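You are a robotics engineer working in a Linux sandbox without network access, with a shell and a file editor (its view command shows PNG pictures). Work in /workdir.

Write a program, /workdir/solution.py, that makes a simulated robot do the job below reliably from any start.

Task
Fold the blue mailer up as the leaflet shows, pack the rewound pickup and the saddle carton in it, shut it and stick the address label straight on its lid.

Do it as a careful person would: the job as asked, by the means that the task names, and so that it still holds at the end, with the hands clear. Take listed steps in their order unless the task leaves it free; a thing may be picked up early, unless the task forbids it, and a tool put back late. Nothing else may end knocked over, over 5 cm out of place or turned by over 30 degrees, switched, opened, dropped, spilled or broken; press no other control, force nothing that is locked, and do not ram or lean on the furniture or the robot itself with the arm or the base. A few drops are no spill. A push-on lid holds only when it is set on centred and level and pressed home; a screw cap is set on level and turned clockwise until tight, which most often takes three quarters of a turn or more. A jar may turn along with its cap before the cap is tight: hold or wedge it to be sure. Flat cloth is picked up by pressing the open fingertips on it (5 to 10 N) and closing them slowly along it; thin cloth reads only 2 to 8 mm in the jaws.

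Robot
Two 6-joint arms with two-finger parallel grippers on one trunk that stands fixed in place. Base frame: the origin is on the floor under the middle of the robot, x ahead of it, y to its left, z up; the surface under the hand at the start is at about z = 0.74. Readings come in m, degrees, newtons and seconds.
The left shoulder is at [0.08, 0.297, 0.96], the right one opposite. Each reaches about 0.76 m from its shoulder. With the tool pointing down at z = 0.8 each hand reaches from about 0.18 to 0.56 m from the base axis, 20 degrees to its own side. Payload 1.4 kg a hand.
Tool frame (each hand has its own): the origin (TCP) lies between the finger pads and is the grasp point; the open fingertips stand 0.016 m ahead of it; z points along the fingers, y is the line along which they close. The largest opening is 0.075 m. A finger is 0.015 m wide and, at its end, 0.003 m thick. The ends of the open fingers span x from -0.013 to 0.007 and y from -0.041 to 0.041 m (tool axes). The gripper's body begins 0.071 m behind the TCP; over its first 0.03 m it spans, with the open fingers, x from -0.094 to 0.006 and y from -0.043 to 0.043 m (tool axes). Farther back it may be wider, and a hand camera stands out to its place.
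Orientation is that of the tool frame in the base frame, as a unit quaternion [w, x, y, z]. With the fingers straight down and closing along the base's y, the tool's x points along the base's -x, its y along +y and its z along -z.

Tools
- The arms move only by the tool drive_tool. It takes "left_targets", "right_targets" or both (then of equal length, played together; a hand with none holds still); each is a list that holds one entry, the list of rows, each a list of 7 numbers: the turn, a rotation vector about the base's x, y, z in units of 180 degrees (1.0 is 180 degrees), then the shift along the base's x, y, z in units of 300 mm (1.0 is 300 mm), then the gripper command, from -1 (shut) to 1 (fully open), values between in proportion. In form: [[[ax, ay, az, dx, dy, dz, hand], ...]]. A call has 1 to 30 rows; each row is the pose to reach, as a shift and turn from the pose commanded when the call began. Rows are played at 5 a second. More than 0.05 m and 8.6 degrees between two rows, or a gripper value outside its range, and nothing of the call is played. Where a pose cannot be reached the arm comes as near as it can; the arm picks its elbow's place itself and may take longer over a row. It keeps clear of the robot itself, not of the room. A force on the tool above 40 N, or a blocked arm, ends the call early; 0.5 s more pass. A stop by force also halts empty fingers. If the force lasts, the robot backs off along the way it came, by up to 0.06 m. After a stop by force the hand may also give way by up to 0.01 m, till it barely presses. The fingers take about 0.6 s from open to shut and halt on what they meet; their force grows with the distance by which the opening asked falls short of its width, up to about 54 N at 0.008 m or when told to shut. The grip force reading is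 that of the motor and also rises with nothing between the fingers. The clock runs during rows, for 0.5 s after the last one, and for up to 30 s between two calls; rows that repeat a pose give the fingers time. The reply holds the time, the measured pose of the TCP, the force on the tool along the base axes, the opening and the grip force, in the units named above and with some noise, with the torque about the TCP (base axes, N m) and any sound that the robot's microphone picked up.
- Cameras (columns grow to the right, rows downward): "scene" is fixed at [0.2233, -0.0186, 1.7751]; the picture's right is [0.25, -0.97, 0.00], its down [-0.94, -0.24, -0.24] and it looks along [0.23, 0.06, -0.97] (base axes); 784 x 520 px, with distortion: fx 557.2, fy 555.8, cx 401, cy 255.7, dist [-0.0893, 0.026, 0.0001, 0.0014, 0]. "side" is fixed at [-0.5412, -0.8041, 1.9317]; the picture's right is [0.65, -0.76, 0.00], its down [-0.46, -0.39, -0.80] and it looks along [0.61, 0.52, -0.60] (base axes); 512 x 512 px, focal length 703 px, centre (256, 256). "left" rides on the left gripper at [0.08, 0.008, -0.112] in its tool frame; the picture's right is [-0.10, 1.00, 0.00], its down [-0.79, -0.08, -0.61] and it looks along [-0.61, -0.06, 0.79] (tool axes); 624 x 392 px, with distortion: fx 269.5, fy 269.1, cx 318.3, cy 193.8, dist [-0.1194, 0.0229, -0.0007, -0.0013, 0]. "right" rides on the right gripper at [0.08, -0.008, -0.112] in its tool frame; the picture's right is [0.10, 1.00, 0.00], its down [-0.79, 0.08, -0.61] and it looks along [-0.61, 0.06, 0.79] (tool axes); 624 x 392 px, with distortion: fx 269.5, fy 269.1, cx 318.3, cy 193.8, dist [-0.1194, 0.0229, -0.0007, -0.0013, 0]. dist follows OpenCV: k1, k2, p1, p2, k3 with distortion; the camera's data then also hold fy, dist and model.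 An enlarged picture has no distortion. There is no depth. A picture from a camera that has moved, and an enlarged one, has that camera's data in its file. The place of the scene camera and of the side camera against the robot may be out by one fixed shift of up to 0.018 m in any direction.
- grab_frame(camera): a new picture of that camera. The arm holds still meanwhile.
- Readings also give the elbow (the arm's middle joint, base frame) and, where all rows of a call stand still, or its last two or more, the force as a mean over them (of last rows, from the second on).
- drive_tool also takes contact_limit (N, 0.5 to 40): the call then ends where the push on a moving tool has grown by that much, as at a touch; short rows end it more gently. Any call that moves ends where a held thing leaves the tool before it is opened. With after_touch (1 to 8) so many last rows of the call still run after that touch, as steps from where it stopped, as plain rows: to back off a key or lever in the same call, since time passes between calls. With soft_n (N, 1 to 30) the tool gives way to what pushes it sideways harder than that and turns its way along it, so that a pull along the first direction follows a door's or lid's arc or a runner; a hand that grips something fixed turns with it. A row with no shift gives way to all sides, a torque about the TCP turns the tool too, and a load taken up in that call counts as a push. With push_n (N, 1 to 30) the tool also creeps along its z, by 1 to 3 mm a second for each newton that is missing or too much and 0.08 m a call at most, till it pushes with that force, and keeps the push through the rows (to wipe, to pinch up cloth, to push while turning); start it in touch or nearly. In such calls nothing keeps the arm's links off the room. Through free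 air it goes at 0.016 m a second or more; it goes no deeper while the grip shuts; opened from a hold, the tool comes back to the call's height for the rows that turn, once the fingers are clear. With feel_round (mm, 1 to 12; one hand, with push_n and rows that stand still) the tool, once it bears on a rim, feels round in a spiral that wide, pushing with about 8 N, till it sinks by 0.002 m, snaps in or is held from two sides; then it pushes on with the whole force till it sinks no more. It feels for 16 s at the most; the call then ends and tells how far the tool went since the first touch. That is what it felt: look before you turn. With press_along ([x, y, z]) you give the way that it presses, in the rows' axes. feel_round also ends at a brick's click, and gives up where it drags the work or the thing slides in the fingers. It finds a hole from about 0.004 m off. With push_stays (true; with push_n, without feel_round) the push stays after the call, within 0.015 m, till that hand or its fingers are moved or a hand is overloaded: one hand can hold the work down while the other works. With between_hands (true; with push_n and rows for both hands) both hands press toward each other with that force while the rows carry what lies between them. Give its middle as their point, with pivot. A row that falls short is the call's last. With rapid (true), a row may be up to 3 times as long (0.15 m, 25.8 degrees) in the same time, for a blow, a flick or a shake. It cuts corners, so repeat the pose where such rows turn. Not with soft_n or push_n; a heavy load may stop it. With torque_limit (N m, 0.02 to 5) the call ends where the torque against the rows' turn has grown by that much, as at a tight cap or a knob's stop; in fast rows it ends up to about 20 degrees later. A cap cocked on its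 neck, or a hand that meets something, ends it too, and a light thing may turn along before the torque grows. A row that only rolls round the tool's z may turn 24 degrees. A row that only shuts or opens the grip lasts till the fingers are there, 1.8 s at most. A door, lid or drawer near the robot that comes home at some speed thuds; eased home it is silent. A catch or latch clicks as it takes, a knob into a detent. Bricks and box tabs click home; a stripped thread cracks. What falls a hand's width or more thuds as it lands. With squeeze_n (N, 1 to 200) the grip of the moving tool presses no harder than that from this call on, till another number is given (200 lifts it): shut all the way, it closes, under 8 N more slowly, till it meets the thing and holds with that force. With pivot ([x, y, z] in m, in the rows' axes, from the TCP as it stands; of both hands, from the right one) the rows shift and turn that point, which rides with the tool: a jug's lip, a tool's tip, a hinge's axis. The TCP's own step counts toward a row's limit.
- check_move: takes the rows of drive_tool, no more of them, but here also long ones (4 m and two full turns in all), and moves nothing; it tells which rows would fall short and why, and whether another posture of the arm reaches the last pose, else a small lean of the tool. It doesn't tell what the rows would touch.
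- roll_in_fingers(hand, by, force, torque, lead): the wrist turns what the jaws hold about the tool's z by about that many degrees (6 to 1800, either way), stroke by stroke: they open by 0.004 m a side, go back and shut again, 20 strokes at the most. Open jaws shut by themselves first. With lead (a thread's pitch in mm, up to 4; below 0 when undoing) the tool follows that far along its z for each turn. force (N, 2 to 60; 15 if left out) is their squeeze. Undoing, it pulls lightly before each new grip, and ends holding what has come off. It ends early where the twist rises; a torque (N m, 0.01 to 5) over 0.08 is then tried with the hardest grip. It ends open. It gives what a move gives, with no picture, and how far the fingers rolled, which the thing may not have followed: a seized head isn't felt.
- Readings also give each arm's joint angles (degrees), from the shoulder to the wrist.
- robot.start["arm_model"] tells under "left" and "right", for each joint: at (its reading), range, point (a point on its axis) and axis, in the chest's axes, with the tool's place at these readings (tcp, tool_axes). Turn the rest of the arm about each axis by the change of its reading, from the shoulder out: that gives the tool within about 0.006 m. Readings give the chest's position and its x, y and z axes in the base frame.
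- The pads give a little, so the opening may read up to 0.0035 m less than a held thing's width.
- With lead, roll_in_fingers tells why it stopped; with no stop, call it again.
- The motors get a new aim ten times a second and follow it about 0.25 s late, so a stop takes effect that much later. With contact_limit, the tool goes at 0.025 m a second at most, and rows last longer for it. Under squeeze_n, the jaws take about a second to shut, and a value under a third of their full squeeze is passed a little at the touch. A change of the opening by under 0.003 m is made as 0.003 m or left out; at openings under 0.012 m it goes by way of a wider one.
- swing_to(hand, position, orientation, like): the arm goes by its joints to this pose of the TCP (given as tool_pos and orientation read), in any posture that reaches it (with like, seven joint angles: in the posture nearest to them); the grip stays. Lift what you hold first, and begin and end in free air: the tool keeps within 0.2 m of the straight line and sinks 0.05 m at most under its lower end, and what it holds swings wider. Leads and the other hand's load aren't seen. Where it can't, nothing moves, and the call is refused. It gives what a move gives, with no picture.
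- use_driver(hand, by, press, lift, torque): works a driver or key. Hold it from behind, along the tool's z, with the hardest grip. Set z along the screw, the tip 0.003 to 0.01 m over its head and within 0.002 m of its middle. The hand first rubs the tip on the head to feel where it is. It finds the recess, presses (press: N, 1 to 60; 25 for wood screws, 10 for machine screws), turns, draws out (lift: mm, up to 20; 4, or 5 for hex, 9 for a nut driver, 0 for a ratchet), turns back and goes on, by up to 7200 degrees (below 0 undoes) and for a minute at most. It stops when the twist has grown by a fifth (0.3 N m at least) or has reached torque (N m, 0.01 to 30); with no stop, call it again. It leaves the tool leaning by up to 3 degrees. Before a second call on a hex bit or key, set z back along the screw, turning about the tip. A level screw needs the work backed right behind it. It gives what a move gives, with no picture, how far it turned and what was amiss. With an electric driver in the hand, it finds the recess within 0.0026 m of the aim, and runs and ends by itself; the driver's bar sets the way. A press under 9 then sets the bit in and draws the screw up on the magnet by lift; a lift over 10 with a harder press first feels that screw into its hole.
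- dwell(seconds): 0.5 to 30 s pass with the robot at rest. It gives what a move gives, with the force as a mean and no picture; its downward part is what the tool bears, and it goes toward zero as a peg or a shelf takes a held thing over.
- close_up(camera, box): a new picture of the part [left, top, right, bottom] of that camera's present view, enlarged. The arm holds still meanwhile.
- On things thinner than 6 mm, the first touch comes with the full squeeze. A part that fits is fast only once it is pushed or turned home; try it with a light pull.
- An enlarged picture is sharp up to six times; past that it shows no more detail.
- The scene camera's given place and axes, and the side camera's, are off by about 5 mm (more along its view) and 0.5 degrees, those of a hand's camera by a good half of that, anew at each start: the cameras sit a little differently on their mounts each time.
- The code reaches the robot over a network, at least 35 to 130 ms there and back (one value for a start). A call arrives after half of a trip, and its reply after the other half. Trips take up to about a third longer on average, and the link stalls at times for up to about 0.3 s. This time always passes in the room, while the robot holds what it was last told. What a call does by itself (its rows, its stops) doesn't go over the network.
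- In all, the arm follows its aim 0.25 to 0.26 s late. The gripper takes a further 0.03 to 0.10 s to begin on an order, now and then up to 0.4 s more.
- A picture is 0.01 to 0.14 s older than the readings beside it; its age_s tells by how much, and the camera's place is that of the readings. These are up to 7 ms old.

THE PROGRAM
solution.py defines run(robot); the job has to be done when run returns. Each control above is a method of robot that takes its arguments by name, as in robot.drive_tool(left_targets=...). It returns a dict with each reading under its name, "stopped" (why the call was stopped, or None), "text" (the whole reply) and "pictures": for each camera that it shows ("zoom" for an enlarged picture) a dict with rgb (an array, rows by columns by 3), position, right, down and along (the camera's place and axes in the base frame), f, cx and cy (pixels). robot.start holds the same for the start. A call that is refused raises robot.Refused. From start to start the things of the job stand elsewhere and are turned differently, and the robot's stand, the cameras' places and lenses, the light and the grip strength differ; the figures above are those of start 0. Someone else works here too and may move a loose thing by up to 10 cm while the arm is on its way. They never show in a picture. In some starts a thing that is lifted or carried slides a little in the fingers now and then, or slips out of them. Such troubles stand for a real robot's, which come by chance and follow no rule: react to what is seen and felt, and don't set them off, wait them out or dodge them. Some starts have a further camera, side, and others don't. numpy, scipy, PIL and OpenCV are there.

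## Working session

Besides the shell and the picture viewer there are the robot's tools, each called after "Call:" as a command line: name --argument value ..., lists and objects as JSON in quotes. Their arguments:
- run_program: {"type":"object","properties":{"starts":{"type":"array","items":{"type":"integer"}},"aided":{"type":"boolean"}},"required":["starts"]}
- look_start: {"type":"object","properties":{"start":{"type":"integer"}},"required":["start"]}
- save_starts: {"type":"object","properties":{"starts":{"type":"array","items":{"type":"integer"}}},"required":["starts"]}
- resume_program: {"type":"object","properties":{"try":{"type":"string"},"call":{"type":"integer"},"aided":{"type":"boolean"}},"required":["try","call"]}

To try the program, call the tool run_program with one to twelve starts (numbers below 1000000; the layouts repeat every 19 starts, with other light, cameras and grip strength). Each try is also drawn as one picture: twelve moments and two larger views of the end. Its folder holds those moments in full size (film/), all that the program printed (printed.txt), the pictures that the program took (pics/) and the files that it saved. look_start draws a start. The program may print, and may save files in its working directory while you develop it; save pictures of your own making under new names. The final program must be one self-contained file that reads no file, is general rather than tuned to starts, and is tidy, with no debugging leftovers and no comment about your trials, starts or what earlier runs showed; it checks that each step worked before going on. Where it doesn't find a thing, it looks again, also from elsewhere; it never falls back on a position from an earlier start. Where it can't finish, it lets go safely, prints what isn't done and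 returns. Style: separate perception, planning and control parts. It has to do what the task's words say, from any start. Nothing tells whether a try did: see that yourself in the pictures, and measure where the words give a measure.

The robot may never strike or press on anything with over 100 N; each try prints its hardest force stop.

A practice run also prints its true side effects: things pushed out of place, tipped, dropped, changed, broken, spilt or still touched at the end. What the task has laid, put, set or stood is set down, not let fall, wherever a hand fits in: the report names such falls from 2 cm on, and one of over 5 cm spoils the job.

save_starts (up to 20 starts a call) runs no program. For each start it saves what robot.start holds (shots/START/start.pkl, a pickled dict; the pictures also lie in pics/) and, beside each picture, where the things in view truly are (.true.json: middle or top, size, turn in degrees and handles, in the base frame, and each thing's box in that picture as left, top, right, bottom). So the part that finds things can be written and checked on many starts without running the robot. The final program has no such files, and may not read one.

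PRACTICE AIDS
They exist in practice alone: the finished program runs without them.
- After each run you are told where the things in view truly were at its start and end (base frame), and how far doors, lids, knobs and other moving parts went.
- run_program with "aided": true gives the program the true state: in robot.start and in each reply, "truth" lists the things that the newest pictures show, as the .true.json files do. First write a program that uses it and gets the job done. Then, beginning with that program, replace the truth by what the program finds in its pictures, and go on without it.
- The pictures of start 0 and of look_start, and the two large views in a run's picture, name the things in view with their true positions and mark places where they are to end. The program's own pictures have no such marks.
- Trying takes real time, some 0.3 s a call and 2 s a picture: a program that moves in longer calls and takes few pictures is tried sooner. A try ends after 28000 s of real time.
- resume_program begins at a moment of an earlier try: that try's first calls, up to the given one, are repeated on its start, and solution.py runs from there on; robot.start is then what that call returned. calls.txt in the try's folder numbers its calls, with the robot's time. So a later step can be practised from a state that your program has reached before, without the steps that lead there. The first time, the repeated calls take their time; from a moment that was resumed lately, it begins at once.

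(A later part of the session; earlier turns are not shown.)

```bash
cd /workdir && wc -l src/*.py dev/*.py | tail -70 && cat dev/mk.sh dev/out.sh
```

```text
   142 src/45_tracking.py
   183 src/50_planning.py
   393 src/55_strokes.py
   158 src/57_places.py
   110 src/60_control.py
   203 src/70_job.py
    23 dev/a1.py
    17 dev/a2.py
    14 dev/a3.py
    27 dev/a4.py
    52 dev/a5.py
    18 dev/a6.py
    21 dev/a7.py
    14 dev/a8.py
    50 dev/a9.py
    14 dev/b1.py
    15 dev/b2.py
    18 dev/b3.py
    25 dev/b4.py
     8 dev/b5.py
    17 dev/b6.py
    12 dev/c1.py
     5 dev/c2.py
     8 dev/c3.py
   162 dev/cal.py
    18 dev/d1.py
    20 dev/dry.py
    18 dev/e1.py
    28 dev/e10.py
    25 dev/e11.py
    22 dev/e12.py
    22 dev/e13.py
    12 dev/e14.py
    14 dev/e15.py
    13 dev/e16.py
    12 dev/e17.py
     9 dev/e18.py
     6 dev/e19.py
    24 dev/e2.py
     7 dev/e20.py
    12 dev/e21.py
    10 dev/e22.py
     6 dev/e23.py
     6 dev/e24.py
    11 dev/e24d.py
     7 dev/e25.py
    10 dev/e26.py
    26 dev/e3.py
    23 dev/e4.py
     3 dev/e5.py
    27 dev/e6.py
    27 dev/e7.py
    26 dev/e8.py
    20 dev/e9.py
    21 dev/fake.py
    23 dev/geom0.py
    57 dev/harness.py
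    98 dev/job.py
    91 dev/lib0.py
    43 dev/lib1.py
    47 dev/lib2.py
    27 dev/lib3.py
    13 dev/mont.py
     4 dev/sv.py
    17 dev/t1.py
    16 dev/v1.py
    21 dev/v2.py
    13 dev/v3.py
    14 dev/v4.py
  3347 total
#!/bin/bash
cd /workdir; cat src/*.py dev/harness.py dev/job.py "$@" > solution.py; python3 -m py_compile solution.py; date +%T
#!/bin/bash
cd /workdir; n=$(ls -d runs/* | tail -1 | cut -c1-8); for d in ${n}_*; do echo "== $d"; cut -c1-${1:-250} $d/printed.txt | tail -${2:-70}; done; date +%T
```

```bash
cd /workdir && cat src/10_geometry.py src/20_things.py src/30_arm.py
```

```text
"""Fold a roll-end mailer, pack two things in it, shut it and label it.

Lengths are in millimetres, joint angles in radians and all other angles in degrees.
The mailer's own frame has X to the right, Y from the front wall to the lid and Z up.
"""
import copy
import functools
import itertools

import cv2
import numpy as np
from scipy.optimize import least_squares
from scipy.sparse.csgraph import dijkstra
from scipy.spatial.transform import Rotation

X, Y, Z = np.eye(3)
HANDS = ("left", "right")
OTHER = {"left": "right", "right": "left"}
SIDE = {"left": -1, "right": 1}


class Trouble(Exception):
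    """A step cannot be done or did not work."""


# ======================================================================================
# Geometry
# ======================================================================================

def sin(degrees):
    return np.sin(np.radians(degrees))


def cos(degrees):
    return np.cos(np.radians(degrees))


def unit(v):
    v = np.asarray(v, float)
    return v / np.linalg.norm(v, axis=-1, keepdims=True)


def turn(axis, degrees):
    return cv2.Rodrigues(unit(axis) * np.radians(degrees))[0]


def pose(position=(0, 0, 0), axes=np.eye(3)):
    position, axes = np.asarray(position, float), np.asarray(axes, float)
    frame = np.zeros(np.broadcast_shapes(position.shape[:-1], axes.shape[:-2]) + (4, 4))
    frame[..., :3, :3], frame[..., :3, 3], frame[..., 3, 3] = axes, position, 1
    return frame


def small_motion(x):
    """The pose for a shift x[:3] and a rotation vector x[3:6] in degrees."""
    return pose(x[:3], cv2.Rodrigues(np.radians(np.array(x[3:6], float)))[0])


def flat_pose(x, y, yaw, z):
    return pose((x, y, z), turn(Z, yaw))


def yaw_of(frame):
    return np.degrees(np.arctan2(frame[1, 0], frame[0, 0]))


def wrap(angle, period=360):
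    return (angle + period / 2) % period - period / 2


def apply(frame, points):
    return np.asarray(points, float) @ frame[:3, :3].T + frame[:3, 3]


def inverse(frame):
    return np.linalg.inv(frame)


def turn_between(a, b):
    """The rotation vector, in degrees, that takes the axes of pose a to those of pose b."""
    return np.degrees(Rotation.from_matrix(b[..., :3, :3] @ np.swapaxes(a[..., :3, :3], -1, -2)).as_rotvec())


def blend(a, b, share):
    axes = cv2.Rodrigues(np.radians(turn_between(a, b)) * share)[0] @ a[:3, :3]
    return pose(a[:3, 3] * (1 - share) + b[:3, 3] * share, axes)


def arc(centre, radius, first, last, count):
    return [(centre[0] + radius * cos(a), centre[1] + radius * sin(a)) for a in np.linspace(first, last, count)]


def rectangle(x0, x1, y0, y1):
    return [(x0, y0), (x1, y0), (x1, y1), (x0, y1)]


# ======================================================================================
# Models of the things
# ======================================================================================

TABLE = 740.0
CARD = 2.6
HALF_WIDTH, HALF_DEPTH, WALL = 83.3, 51.5, 58.0
FULL_FOLD = 141.0
SIZES = {"pickup": (92, 19, 16), "carton": (72, 44, 17), "feeder": (120, 118, 75), "label": (60, 80, 0)}
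ITEMS = ("pickup", "carton")
LABEL_ON_FEEDER = (0, -42.7, 75)
LEAFLET_SLOPE = 58.0


class Panel:
    """A flat piece of the blank: its outline there, and the crease that joins it to its parent."""

    def __init__(self, parent, hinge, outward, outline):
        self.parent = parent
        self.hinge = np.array([*hinge, CARD / 2])
        self.outward = np.array([*outward, 0.0])
        self.axis = np.cross(self.outward, Z)
        self.outline = np.array(outline, float)
        if cv2.contourArea(self.outline.astype(np.float32), oriented=True) < 0:
            self.outline = self.outline[::-1]
        hull = cv2.convexHull(self.outline.astype(np.float32))[:, 0].astype(float)
        along = unit(np.roll(hull, -1, 0) - hull)
        self.normals = np.c_[along[:, 1], -along[:, 0]]
        self.limits = (self.normals * hull).sum(1)
        on_crease = np.abs((self.outline - hinge) @ outward) < 1
        self.stiffness = 0.021 * np.ptp(self.outline[on_crease] @ self.axis[:2]) if parent else 0.0


def cut_panels():
    def mirrored(half):
        return half + [(-x, y) for x, y in half[::-1] if x > 0.01]

    panels = {
        "base": Panel(None, (0, HALF_DEPTH), (0, -1), rectangle(-HALF_WIDTH, HALF_WIDTH, -HALF_DEPTH, HALF_DEPTH)),
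        "front": Panel("base", (0, -HALF_DEPTH), (0, -1),
                       mirrored(arc((0, -109.6), 11, 90, 0, 5) + [(80, -109.6), (80, -HALF_DEPTH)])),
        "back": Panel("base", (0, HALF_DEPTH), (0, 1), rectangle(-80, 80, HALF_DEPTH, 109.4)),
        "lid": Panel("back", (0, 109.4), (0, 1), rectangle(-72.5, 72.5, 109.4, 209.4)),
        "tuck": Panel("lid", (0, 209.4), (0, 1), mirrored([(67.3, 209.4)] + arc((46.3, 240.3), 21, 0, 90, 5))),
    }
    ear = [(80, 55), (123.5, 55), (127.5, 59), (127.5, 92), (102, 106), (80, 107.3)]
    wing = [(72.5, 112.5), (79, 113.5), (86, 116.5), (94.5, 122.3), (103, 130.5), (113, 143.5), (121, 155),
            (121, 185.5), (72.5, 202.5)]
    for name, s in SIDE.items():
        def add(part, parent, hinge_x, outline):
            panels[f"{name} {part}"] = Panel(parent, (s * hinge_x, 0), (s, 0), [(s * x, y) for x, y in outline])
        add("front ear", "front", 80, [(x, -y) for x, y in ear])
        add("back ear", "back", 80, ear)
        add("outer", "base", HALF_WIDTH, rectangle(HALF_WIDTH, 141.3, -52.9, 52.9))
        add("top", f"{name} outer", 141.3, rectangle(141.3, 148.1, -48.7, 48.7))
        add("inner", f"{name} top", 148.1, [(148.1, -48.4), (204.3, -45.8), (204.3, 45.8), (148.1, 48.4)])
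        add("wing", "lid", 72, wing)
    return panels


PANELS = cut_panels()
CREASES = [name for name in PANELS if name != "base"]
EARS = {wall: [f"{side} {wall} ear" for side in SIDE] for wall in ("front", "back")}


class Mailer:
    """The mailer's place on the table and the angle of each crease; the base's angle tips it back over its rear edge."""

    def __init__(self, frame, angles=None):
        self.frame = frame
        self.angles = dict.fromkeys(PANELS, 0.0) | (angles or {})
        self.frames = None

    def folded(self, angles):
        return Mailer(self.frame, self.angles | angles)

    def moved(self, frame):
        return Mailer(frame, self.angles)

    def panel_frames(self):
        """For each panel, the pose that takes its points from the flat blank to the room."""
        if self.frames is None:
            self.frames = {}
            for name, panel in PANELS.items():
                axes = turn(panel.axis, self.angles[name])
                self.frames[name] = self.frames.get(panel.parent, self.frame) @ pose(panel.hinge - axes @ panel.hinge, axes)
        return self.frames

    def point(self, x, y, z=0.0):
        return apply(self.frame, (x, y, z))

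    def top(self):
        frames = self.panel_frames()
        return max((panel.outline @ frames[name][2, :2]).max() + frames[name][2, 3] for name, panel in PANELS.items()) + CARD

    def rise(self, name):
        """How high above the table the underside of a panel's free edge is."""
        panel = PANELS[name]
        edge = panel.outline[np.argmax(panel.outline @ panel.outward[:2])]
        return apply(self.panel_frames()[name], (*edge, 0))[2] - self.frame[2, 3]

    def direction(self, x, y, z=0.0):
        return self.frame[:3, :3] @ (x, y, z)

    def torque(self, name, angle):
        """What it takes, in N mm, to bend a crease from where it rests to this angle."""
        return PANELS[name].stiffness * np.clip(angle - self.angles[name] + 3, 0, angle / 2 + 6)

    def sprung_back(self, angles, held=False):
        """The mailer after creases were bent to these angles and let go: they keep about half."""
        share = 0.58 if held else 0.52
        return self.folded({name: max(self.angles[name], share * angle - 3) for name, angle in angles.items()})

    def distances(self, points, names=PANELS, within=np.inf):
        """How far each point is from the nearest of these panels; exact up to the given distance."""
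        frames = self.panel_frames()
        nearest = np.full(len(points), np.inf, points.dtype)
        for name in names:
            panel, frame = PANELS[name], frames[name].astype(points.dtype)
            above = np.abs(points @ frame[:3, 2] - frame[:3, 3] @ frame[:3, 2] - CARD / 2) - CARD / 2
            near = np.flatnonzero(above < within)
            flat = frame[:3, :2].T @ (points[near] - frame[:3, 3]).T
            beside = (panel.normals.astype(points.dtype) @ flat - panel.limits.astype(points.dtype)[:, None]).max(0)
            nearest[near] = np.minimum(nearest[near], np.hypot(np.maximum(beside, 0), np.maximum(above[near], 0)))
        return nearest


class Block:
    """A box-shaped thing or obstacle; the frame's origin is its middle."""

    def __init__(self, frame, size):
        self.frame, self.size = frame, np.array(size, float)
        self.top = frame[2, 3] + np.abs(frame[2, :3]) @ self.size / 2

    def distances(self, points):
        frame = self.frame.astype(points.dtype)
        beyond = np.abs(frame[:3, :3].T @ (points - frame[:3, 3]).T) - self.size.astype(points.dtype)[:, None] / 2
        return np.sqrt((np.maximum(beyond, 0) ** 2).sum(0)) + np.minimum(beyond.max(0), 0)


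def obstacle(name, frame):
    """The block that a thing fills, from its pose on the table."""
    if name == "leaflet":
        return Block(frame @ pose(axes=turn(X, LEAFLET_SLOPE)) @ pose((0, 151, -60)), (440, 302, 120))
    if name == "feeder":
        return Block(frame @ pose((0, -12, 37.5)), (120, 142, 75))
    return Block(frame @ pose((0, 0, SIZES[name][2] / 2)), SIZES[name])


# ======================================================================================
# Model of the arms
# ======================================================================================

FINGER_TIP = 16.0
FULL_OPENING = 75.0
SHOULDER_OUT, UPPER_ARM, FOREARM, WRIST, HAND_LENGTH, HAND_OFFSET = 20.0, 264.0, 252.24, 74.0, 166.3, 44.0
FOREARM_BEND = np.radians(13.76)
REAL_JOINTS = [0, 1, 3, 4, 5, 6]
JOINT_STIFFNESS = np.array([78e3, 78e3, 78e3, 11e3, 11e3, 11e3])
DOWN = np.diag([-1.0, 1.0, -1.0])
TIP_IN_TOOL = pose((0, 0, FINGER_TIP))
PLATFORM = Block(pose((0, 0, 868)), (330, 900, 50))


def spin(axis, angles):
    """Rotation matrices about the x, y or z axis (0, 1 or 2) for an array of angles in radians."""
    i, j = (axis + 1) % 3, (axis + 2) % 3
    matrix = np.zeros(np.shape(angles) + (3, 3))
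    matrix[..., axis, axis] = 1
    matrix[..., i, i] = matrix[..., j, j] = np.cos(angles)
    matrix[..., j, i], matrix[..., i, j] = np.sin(angles), -np.sin(angles)
    return matrix


def finger_balls():
    """Spheres (x, y, z, radius) that fill both shut fingers, in the frame between the fingertips."""
    balls = []
    for back, thick, heel in ((1.5, 3, -5.5), (6, 3.6, -9), (12, 4.2, -14), (19, 5, -20), (27, 6.5, -27),
                              (36, 11, -33), (47, 15, -42), (60, 20, -56), (74, 22, -82)):
        for x in np.linspace(heel, 7 - thick / 2, max(2, int((7 - heel) / max(thick, 7)) + 1)):
            balls += [(x, s * (0.045 * back + thick / 2), -back, thick / 2) for s in (-1, 1)]
    return balls


FINGER_BALLS = finger_balls()
NO_LOAD = np.tile((-44.0, 0, -135), (4, 1))
HAND_BALLS = np.array(FINGER_BALLS
                      + [(x, y, -104, 15) for x in np.linspace(-81, -7, 4) for y in np.linspace(-30, 30, 4)]
                      + [(-44, 0, -z, 32) for z in (135, 160, 181)] + [(-84, 0, -130, 14)]
                      + [(x, 0, -139, 8) for x in (0, 20, 40, 60)] + [(87, 0, -138, 22)] + [(*at, 13) for at in NO_LOAD])
SPREAD = np.sign(HAND_BALLS[:, 1]) * (np.arange(len(HAND_BALLS)) < len(FINGER_BALLS)) / 2
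LINKS = ((40, 5), (38, 7), (34, 3), (39, 2), (30, 2))
BALL_RADII = np.concatenate([HAND_BALLS[:, 3]] + [np.full(count, radius) for radius, count in LINKS]).astype(np.float32)
BALL_BACK = np.r_[-HAND_BALLS[:, 2], np.full(len(BALL_RADII) - len(HAND_BALLS), 200)].astype(np.float32)


class Arm:
    """Kinematics of one arm. Poses are those of the point between the fingertips."""

    def __init__(self, name, model, chest):
        self.name = name
        self.mirror = -SIDE[name]
        points = 1000 * (np.array(model["point"]) + chest)
        self.root = np.array([points[0, 0], points[0, 1], points[1, 2]])
        self.limits = np.radians(np.array(model["range"])[REAL_JOINTS])
        self.zero_error = np.zeros(6)
        self.load = NO_LOAD

    def skeleton(self, q):
        """Shoulder, elbow, wrist and hand joints, the wrist's axes and the fingertips' pose."""
        heading = spin(2, -self.mirror * q[..., 0])
        upper = q[..., 1]
        fore = upper + q[..., 2] - FOREARM_BEND
        pitch = upper + q[..., 2] + q[..., 3]
        shoulder = self.root + SHOULDER_OUT * heading[..., 0]
        elbow = shoulder + UPPER_ARM * (heading @ spin(1, upper))[..., 2]
        wrist = elbow + FOREARM * (heading @ spin(1, fore))[..., 2]
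        wrist_axes = heading @ spin(1, pitch - np.pi)
        hand = wrist - WRIST * wrist_axes[..., 2]
        axes = wrist_axes @ spin(0, self.mirror * (q[..., 4] - np.pi / 2)) @ spin(2, self.mirror * q[..., 5]) @ DOWN
        tip = pose(hand + axes @ (HAND_OFFSET, 0, HAND_LENGTH + FINGER_TIP), axes)
        return shoulder, elbow, wrist, hand, wrist_axes, tip

    def forward(self, q):
        return self.skeleton(q)[-1]

    def solve(self, tip):
        """Joint angles for poses of the fingertips, and how many degrees they stay within the limits."""
        axes = tip[..., :3, :3]
        hand = tip[..., :3, 3] - axes @ (HAND_OFFSET, 0, HAND_LENGTH + FINGER_TIP) - self.root
        heading = np.arctan2(hand[..., 1], hand[..., 0])
        local = spin(2, -heading) @ axes @ DOWN
        tilt = np.arctan2(local[..., 0, 2], local[..., 2, 2])
        yaw = np.arcsin(np.clip(-local[..., 1, 2], -1, 1))
        roll = np.arctan2(local[..., 1, 0], local[..., 1, 1])
        out = np.hypot(hand[..., 0], hand[..., 1]) - SHOULDER_OUT + WRIST * np.sin(tilt)
        up = hand[..., 2] + WRIST * np.cos(tilt)
        stretch = (out ** 2 + up ** 2 - UPPER_ARM ** 2 - FOREARM ** 2) / (2 * UPPER_ARM * FOREARM)
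        bend = np.arccos(np.clip(stretch, -1, 1))
        upper = np.arctan2(out, up) - np.arctan2(FOREARM * np.sin(bend), UPPER_ARM + FOREARM * np.cos(bend))
        elbow = bend + FOREARM_BEND
        q = np.stack([-self.mirror * heading, upper, elbow, tilt + np.pi - upper - elbow,
                      self.mirror * yaw + np.pi / 2, self.mirror * roll], -1)
        slack = np.degrees(np.minimum(q - self.limits[:, 0], self.limits[:, 1] - q).min(-1))
        slack = np.minimum(slack, np.degrees(np.minimum(bend, np.pi / 2 - np.abs(yaw))) - 12)
        return q, np.where(stretch < 1, slack, -90)

    def sag(self, q):
        """How far each joint gives under the arm's weight beyond what its motor reads."""
        shoulder, elbow, wrist, hand, axes, tip = self.skeleton(q)
        gripper = tip[..., :3, 3] + tip[..., :3, :3] @ (-42, 0, -116)
        loads = [((shoulder + elbow) / 2, 1.4), ((elbow + wrist) / 2, 1.0), ((wrist + hand) / 2, 0.45),
                 (hand, 0.4), (gripper, 0.7)]

        def moment(joint, axis, carried):
            return sum((np.cross(at - joint, -0.00981 * mass * Z) * axis).sum(-1) for at, mass in carried)

        give = np.zeros(q.shape)
        give[..., 1] = 0.07 * moment(shoulder, axes[..., 1], loads)
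        give[..., 3] = 0.6 * moment(wrist, axes[..., 1], loads[2:])
        give[..., 4] = 0.35 * moment(hand, self.mirror * axes[..., 0], loads[4:])
        return np.radians(give)

    def true_joints(self, motor):
        return motor + self.zero_error + self.sag(motor)

    def motor_joints(self, q):
        return q - self.zero_error - self.sag(q)

    def lead(self, q, force):
        """How far the motors must aim beyond these angles for the fingertips to press with a force."""
        moves = self.forward(q + 1e-4 * np.eye(6))[:, :3, 3] - self.forward(q)[:3, 3]
        return moves @ force / 1e-4 / JOINT_STIFFNESS

    def balls(self, q, opening):
        """Centres of the spheres (BALL_RADII) that fill the fingers, the hand, its load and the arm."""
        shoulder, elbow, wrist, hand, axes, tip = self.skeleton(q)
        local = np.r_[HAND_BALLS[:-len(NO_LOAD), :3], self.load] + np.multiply.outer(opening, SPREAD)[..., None] * Y
        centres = [tip[..., None, :3, 3] + local @ np.swapaxes(tip[..., :3, :3], -1, -2)]
        ahead = axes[..., 0]
        hump = elbow + 58 * np.cross(unit(wrist - elbow), axes[..., 1])
        ends = ((shoulder, elbow), (hump, wrist), (wrist, hand), (hand + 40 * ahead, hand + 68 * ahead),
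                (wrist + 30 * ahead, wrist + 60 * ahead))
        for (a, b), (_, count) in zip(ends, LINKS):
            share = np.linspace(0, 1, count)[:, None]
            centres.append(a[..., None, :] * (1 - share) + b[..., None, :] * share)
        return np.concatenate(centres, -2).astype(np.float32)
```

```bash
cd /workdir && cat src/50_planning.py src/57_places.py
```

```text
# ======================================================================================
# Planning: clearances, the hand's attitude along a stroke, routes through free air
# ======================================================================================

CLEAR = np.minimum(2 + 0.08 * BALL_BACK, 11)
CLEAR_IN_TOUCH = np.where(BALL_BACK < 10, -99, np.minimum(0.07 * BALL_BACK - 2, 6))
CLEAR_OF_ROBOT = 14.0
AMPLE = 25.0


class Stop:
    """A station of a stroke: the poses that may serve, and what the hand does and meets there."""

    def __init__(self, poses, mailer, opening=0.0, force=(0, 0, 0), touch=(), ignore=(), cost=0.0, speed=50.0):
        self.poses = np.reshape(poses, (-1, 4, 4))
        self.cost = cost + np.zeros(len(self.poses))
        self.mailer, self.touch, self.ignore = mailer, touch, ignore
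        self.opening, self.force, self.speed = opening, np.array(force, float), speed
        self.pose = self.poses[0]

    def at(self, frame):
        """The same stop with the mailer lying elsewhere."""
        shift, moved = frame @ inverse(self.mailer.frame), copy.copy(self)
        moved.poses, moved.pose, moved.force = shift @ self.poses, shift @ self.pose, shift[:3, :3] @ self.force
        moved.mailer = self.mailer.moved(frame)
        return moved


class Room:
    """What the arms have to keep clear of, besides the mailer and each other."""

    def __init__(self, blocks=(), near_edge=0.0, left_edge=np.inf):
        self.blocks, self.near_edge, self.left_edge = dict(blocks), near_edge, left_edge

    def without(self, names):
        return Room({name: block for name, block in self.blocks.items() if name not in names}, self.near_edge, self.left_edge)

    def slack(self, balls, mailer, touch=(), ignore=(), others=None):
        """For each posture, how much more room its spheres have than they need (AMPLE at most)."""
        points = balls.reshape(-1, 3)
        radii, clear, in_touch = (np.tile(a, len(balls)) for a in (BALL_RADII, CLEAR, CLEAR_IN_TOUCH))
        lowest = points[:, 2] - radii - clear
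        slack = np.minimum(points[:, 2] - radii - mailer.frame[2, 3] - (in_touch if "table" in touch else clear), AMPLE)

        def limit(top, distances, needed):
            low = np.flatnonzero(lowest < top + AMPLE)
            slack[low] = np.minimum(slack[low], distances(points[low], radii[low]) - radii[low] - needed[low])

        limit(PLATFORM.top, lambda at, _: PLATFORM.distances(at), np.maximum(clear, CLEAR_OF_ROBOT))
        for name, block in self.blocks.items():
            if name not in ignore:
                limit(block.top, lambda at, _: block.distances(at), in_touch if name in touch else clear)
        for touched, needed in ((True, in_touch), (False, clear)):
            names = [name for name in PANELS if (name in touch) == touched and name not in ignore]
            limit(mailer.top(), lambda at, r: mailer.distances(at, names, r + AMPLE + 11), needed)
        slack = slack.reshape(len(balls), -1).min(1)
        if others is not None:
            free = np.flatnonzero(slack > -4)
            slack[free] = np.minimum(slack[free], gaps(balls[free], others) - CLEAR_OF_ROBOT)
        return slack


def gaps(balls, others):
    """The least distance between each posture's spheres and those of the other arm's postures."""
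    coarse = (BALL_BACK > 30) | (np.arange(len(BALL_BACK)) % 6 == 0)
    mine, radii = balls[:, coarse] - others[0, 0], BALL_RADII[coarse]
    least = np.full(len(balls), np.inf)
    for other in others[:, coarse] - others[0, 0]:
        low, high = (other - radii[:, None]).min(0), (other + radii[:, None]).max(0)
        near = (np.maximum(low - mine, mine - high).max(-1) < radii + CLEAR_OF_ROBOT + AMPLE)
        points = mine[near]
        squares = (points ** 2).sum(1) + (other ** 2).sum(1)[:, None] - 2 * other @ points.T
        distances = np.full(near.shape, np.inf, np.float32)
        distances[near] = (np.sqrt(np.maximum(squares, 0)) - radii[:, None]).min(0, initial=np.inf)
        least = np.minimum(least, (distances - radii).min(1))
    return least


def rate(arm, room, stop, chosen, others):
    """The cost of some of a stop's poses: its own, and more near joint limits and obstacles."""
    q, joint_slack = arm.solve(stop.poses[chosen])
    cost = stop.cost[chosen] + np.where(joint_slack < 4, np.inf, np.maximum(16 - joint_slack, 0) ** 2 / 60)
    open_ = np.flatnonzero(np.isfinite(cost))
    if len(open_):
        slack = room.slack(arm.balls(q[open_], stop.opening), stop.mailer, stop.touch, stop.ignore, others)
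        cost[open_] += np.where(slack < -3, np.inf, np.maximum(10 - slack, 0) ** 2 / 60 + np.maximum(-slack, 0) * 2)
    return cost


def plan_stroke(arm, room, stops, others=None):
    """Choose a pose at each stop so that the hand keeps clear and turns little; gives the cost."""
    trail, total, before = [], None, None
    for stop in stops:
        axes = stop.poses[:, :3, :3].reshape(-1, 9).astype(np.float32)
        if before is None:
            best, came = np.zeros(len(axes)), np.zeros(len(axes), int)
        else:
            squares = np.maximum(3 - axes @ before.T, 0) * 3283
            through = np.where((squares < 33 ** 2) | (squares.size == 1), squares / 500 + np.sqrt(squares) / 40, np.inf) + total
            best, came = through.min(1), through.argmin(1)
        chosen = np.flatnonzero(np.isfinite(best + stop.cost))
        cost = best[chosen] + rate(arm, room, stop, chosen, others)
        keep = np.argsort(cost)[:min(np.isfinite(cost).sum(), 700)]
        if not len(keep):
            return np.inf
        chosen, total = chosen[keep], cost[keep].astype(np.float32)
        trail.append((chosen, came[chosen]))
        before = axes[chosen]
    place = 0
    for stop, (chosen, came) in zip(stops[::-1], trail[::-1]):
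        stop.pose, place = stop.poses[chosen[place]], came[place]
    return float(total[0]) / len(stops)


def plan_route(arm, room, mailer, start, goal, others):
    """A way through free air between two (pose, opening) pairs, as stops; slow where it is narrow."""
    def state(tip, opening):
        return np.r_[arm.solve(tip)[0], opening]

    def slack(states):
        return room.slack(arm.balls(states[:, :6], states[:, 6]), mailer, others=others)

    def places(states):
        return arm.forward(states[:, :6])[:, :3, 3]

    def leg(a, b):
        states = a + (b - a) * np.linspace(0, 1, int(np.linalg.norm((b - a) * weights) / 7) + 2)[:, None]
        from_ends = np.linalg.norm(places(states)[:, None] - places(ends), axis=-1)
        needed = np.minimum((np.minimum(end_slack, 6) - 1.5 + 0.15 * from_ends).min(1), 6)
        room_left = slack(states)
        return (states, room_left) if (room_left >= needed).all() else None

    def waypoints(count):
        tips = []
        for tip, _ in (start, goal):
            ways = (-tip[:3, 2], Z, unit(Z - tip[:3, 2]), unit(Z + arm.mirror * Y), unit(Z - X), unit(0.2 * Z + arm.mirror * Y))
            tips += [pose(away * way) @ tip for away in (20, 50, 100, 170) for way in ways]
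            for away in np.geomspace(12, 220, count):
                tips.append(pose(away * unit(random.normal(0, 1, 3) + 0.6 * Z)) @ tip @ small_motion([0, 0, 0, *random.normal(0, away / 14, 3)]))
        spots = random.uniform((250, 60, 880), (480, 400, 1060), (60, 3)) * (1, arm.mirror, 1)
        openings = [start[1]] * (len(tips) // 2) + [goal[1]] * (len(tips) // 2 + len(spots))
        q, joint_slack = arm.solve(np.array(tips + [natural_pose(arm, spot, *random.normal(0, (20, 20, 50))) for spot in spots]))
        states = np.c_[q, openings]
        return np.concatenate([ends, states[(joint_slack > 3) & (slack(states) > 2)]])

    def search(nodes, power):
        lengths, legs = np.linalg.norm((nodes[:, None] - nodes) * weights, axis=-1) ** power + 25, {}
        for _ in range(150 * int(power)):
            before, way = dijkstra(lengths, indices=1, return_predecessors=True)[1], [0]
            if before[0] < 0:
                break
            while way[-1] != 1:
                way.append(before[way[-1]])
            pairs = list(zip(way, way[1:]))
            legs |= {pair: leg(*nodes[list(pair)]) for pair in pairs if pair not in legs}
            blocked = [pair for pair in pairs if legs[pair] is None]
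            if not blocked:
                return nodes[way], [legs[pair] for pair in pairs]
            for pair in blocked:
                lengths[pair] = lengths[pair[::-1]] = 0
        return None

    weights = np.array([380, 380, 330, 240, 190, 110, 0.6])
    ends = np.array([state(*start), state(*goal)])
    end_slack, random = slack(ends), np.random.default_rng(0)
    found = search(waypoints(0), 1) or search(waypoints(80), 2) or search(waypoints(250), 2)
    if not found:
        raise Trouble(f"no free way for the {arm.name} arm")
    stops = []
    for states, room_left in search(np.concatenate([ends, found[0][1:-1]]), 1)[1]:
        speeds = np.clip(50 + 9 * np.array([room_left[max(i - 5, 0):i + 6].min() for i in range(len(states))]), 45, 260)
        stops += [Stop(tip, mailer, opening, speed=speed) for tip, opening, speed in zip(arm.forward(states[:, :6]), states[:, 6], speeds)][1:]
    for stop in stops[-2:]:
        stop.speed = min(stop.speed, 60)
    return stops


def natural_pose(arm, position, pitch=0.0, sideways=0.0, roll=0.0):
    """Fingers down in the arm's own plane, then pitched outward, swung sideways and rolled."""
    heading = np.degrees(np.arctan2(*(np.asarray(position)[:2] - arm.root[:2])[::-1]))
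    return pose(position, turn(Z, heading) @ turn(Y, -pitch) @ turn(X, sideways) @ turn(Z, roll) @ DOWN)


# ======================================================================================
# Planning: which way to do a step, and where the mailer has to lie for it
# ======================================================================================

FAR_ENOUGH = 330.0


class Way:
    """One way to do a step: the hand, what speaks against it, and how its strokes follow from the mailer.

    The strokes are three lists of stops: to take up the card, to bend it, and to leave it. The other hand
    holds the mailer down at one of the spots. A way that lifts a panel needs it a little off the table."""

    def __init__(self, hand, cost, maker, *details, spots=(), lifts=None):
        self.hand, self.cost, self.maker, self.details, self.spots, self.lifts = hand, cost, maker, details, spots, lifts

    def strokes(self, mailer):
        return self.maker(mailer, *self.details)


def best_way(arms, room, mailer, ways, others=None):
    """The cheapest way that works: (cost, way, its strokes with their poses chosen)."""
    best = (np.inf, None, None)
    for way in sorted(ways, key=lambda way: way.cost):
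        if way.cost < best[0]:
            strokes = way.strokes(mailer)
            cost = way.cost + plan_stroke(arms[way.hand], room, sum(strokes, []), others)
            best = (cost, way, strokes) if cost < best[0] else best
    return best


def swept(arm, stops):
    return arm.balls(arm.solve(np.array([stop.pose for stop in stops]))[0], np.array([stop.opening for stop in stops]))


def best_pin(arms, room, mailer, way, stops):
    """Where the other hand holds the card down during a way's stops: round their poses, or well aside if that is better."""
    arm, other, states = arms[way.hand], arms[OTHER[way.hand]], [stop.mailer for stop in stops[2::2]]
    free, pin = plan_stroke(arm, room, stops), pin_stop(mailer, way.spots)
    best = (free + plan_pin(other, room, pin, states, swept(arm, stops[::2] + stops[-1:])), pin)
    for aside in (15, 28, 40):
        pin = pin_stop(mailer, way.spots, SIDE[other.name] * aside)
        if best[0] > free + aside / 20 and np.isfinite(plan_pin(other, room, pin, states, None)):
            cost = plan_stroke(arm, room, stops, swept(other, [pin])) + aside ** 2 / 1200
            best = (cost + pin.cost.min(), pin) if cost + pin.cost.min() < best[0] else best
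    return best[1] if np.isfinite(best[0]) else None


HAND_OUTLINE = np.array([(x, y, -104) for x in (-81, -7) for y in (-30, 30)] + [(87, 0, -138), (-44, 0, -140), (-44, 0, -181)])
CARD_MARKS = [(name, point) for name, point, _, _ in outline_marks(14)]


def card_points(mailer):
    """Points along the edges of all panels, in the mailer's own frame."""
    frames = mailer.moved(np.eye(4)).panel_frames()
    return np.array([apply(frames[name], point) for name, point in CARD_MARKS])


def clear_places(room, mailer):
    """Poses on the table to which the mailer can slide without touching anything, its own first."""
    places = np.array([flat_pose(x, y, yaw, TABLE) for x in range(260, 441, 20) for y in range(-180, 181, 20)
                       for yaw in range(-130, -49, 10)])
    needed = np.array([(x, y, 0, 1) for x in (-135, 135) for y in (-100, 100)]).T
    corners = places @ needed
    places = places[(corners[:, 0].min(1) > room.near_edge - 25) & (corners[:, 1].max(1) < room.left_edge - 10)]
    points = card_points(mailer)
    blocks = [*room.blocks.values(), PLATFORM]

    def gap(frames):
        moved = (points @ np.swapaxes(frames[:, :3, :3], 1, 2) + frames[:, None, :3, 3]).reshape(-1, 3).astype(np.float32)
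        return np.array([block.distances(moved).reshape(len(frames), -1).min(1) for block in blocks]).T

    now = gap(mailer.frame[None])
    for share in (1, 0.75, 0.5, 0.25):
        if len(places):
            least = 14 if share == 1 else np.minimum(now, 10) - 1
            places = places[(gap(np.array([blend(mailer.frame, place, share) for place in places])) > least).all(1)]
    return np.concatenate([mailer.frame[None], places])


def joint_costs(arm, stops, places):
    """For each place of the mailer, a first guess at a stroke's cost from the joints' limits and the platform."""
    costs, shifts = np.zeros(len(places)), places @ inverse(stops[0].mailer.frame)
    for stop in stops[:1] + stops[:0:-3]:
        left = np.flatnonzero(np.isfinite(costs))
        poses = shifts[left, None] @ stop.poses[np.argsort(stop.cost)[:60]]
        outline = (poses[..., None, :3, 3] + HAND_OUTLINE @ np.swapaxes(poses[..., :3, :3], -1, -2)).reshape(-1, 3)
        clear = PLATFORM.distances(outline).reshape(*poses.shape[:2], len(HAND_OUTLINE)).min(-1) > 26
        slack = np.where(clear, arm.solve(poses)[1], 0).max(1)
        costs[left] = np.maximum(costs[left], np.where(slack < 5, np.inf, np.maximum(20 - slack, 0) ** 2 / 100))
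    return costs


def find_place(arms, room, mailer, needs):
    """Where to slide the mailer so that each need is met by one of its (way, stops): (cost, pose, ways)."""
    places = clear_places(room, mailer)
    apart = np.linalg.norm(places[:, None, :2, 3] - places[:, :2, 3], axis=-1) + 150 * np.linalg.norm(places[:, None, :2, 0] - places[:, :2, 0], axis=-1)
    travel = apart[0] / 200 + 0.5 * (apart[0] > 0)
    guesses = [np.array([way.cost + joint_costs(arms[way.hand], stops, places) for way, stops in need]) for need in needs]
    best, found = (np.inf, None, None), 0
    for _ in range(150):
        totals = travel + sum(guess.min(0) for guess in guesses)
        k = totals.argmin()
        if totals[k] >= best[0] or found > 5:
            break
        cost, ways = travel[k], []
        for need, guess in zip(needs, guesses):
            i = guess[:, k].argmin()
            way, stops = need[i]
            ways.append(way)
            cost += way.cost + plan_stroke(arms[way.hand], room, [stop.at(places[k]) for stop in stops])
            if not np.isfinite(cost):
                guess[i] += 0.1 + 0.5 * (apart[k] < 45)
                guess[:, apart[k] < 45] += 0.05
                guess[i, k] = np.inf
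                break
        else:
            best, found, travel[k] = min(best, (cost, places[k], ways), key=lambda x: x[0]), found + 1, np.inf
    return best


def carried(way, goal):
    """A way of gripping the card, with the mailer slid to another place before it is let go."""
    def strokes(mailer):
        take, there, back = way.strokes(mailer)
        return take, there + carry((take + there)[-1], goal), [stop.at(goal) for stop in back]
    return Way(way.hand, way.cost, strokes, spots=way.spots, lifts=way.lifts)


def place_for(arms, room, mailer, steps):
    """Where the mailer lies best for the first of some steps, and for as many of the next as may be."""
    needs, state = [], mailer
    for step in steps:
        needs.append([(way, sum(way.strokes(state), [])) for way in step(state)])
        state = needs[-1][0][1][-1].mailer
    found = [find_place(arms, room, mailer, needs[:count]) for count in range(1, len(needs) + 1)]
    return min(enumerate(found), key=lambda entry: entry[1][0] - 4.5 * entry[0])[1][1]


def distance_from_work(mailer, frame):
    """How far a thing lies from where the blank is now, and from where it and the hands will be."""
    at = frame[:3, 3]
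    return min(2.2 * mailer.distances(at[None])[0] + 100, *(np.linalg.norm((at - middle)[:2]) for middle in (mailer.point(0, 0), (350, 0, 0))))


def parking_places(arm, room, mailer, name):
    """Free places on the table for a thing within an arm's reach, as (pose, cost), the farthest from the work first."""
    outline = box_corners(np.add(SIZES[name], (0, 24, 0)) * (1, 1, 0), (0, 0, 8))
    outline = np.concatenate([outline * (share, 1, 1) for share in (1, 0.5, 0)])
    places = []
    for x, y, yaw in itertools.product(range(220, 601, 20), room.left_edge - np.arange(40, 170, 15), (0, 45, 90, 135)):
        frame = flat_pose(x, y, yaw, TABLE)
        points = apply(frame, outline)
        on_table = points[:, 1].max() < room.left_edge - 8 and points[:, 0].min() > room.near_edge + 15
        in_reach = arm.solve(natural_pose(arm, frame[:3, 3], 12))[1] > 9
        if on_table and in_reach and all(thing.distances(points).min() > 18 for thing in (mailer, *room.without([name]).blocks.values())):
            places.append((frame, max(FAR_ENOUGH - distance_from_work(mailer, frame), 0) / 12 + abs(x - 480) / 150))
    return sorted(places, key=lambda place: place[1])
```

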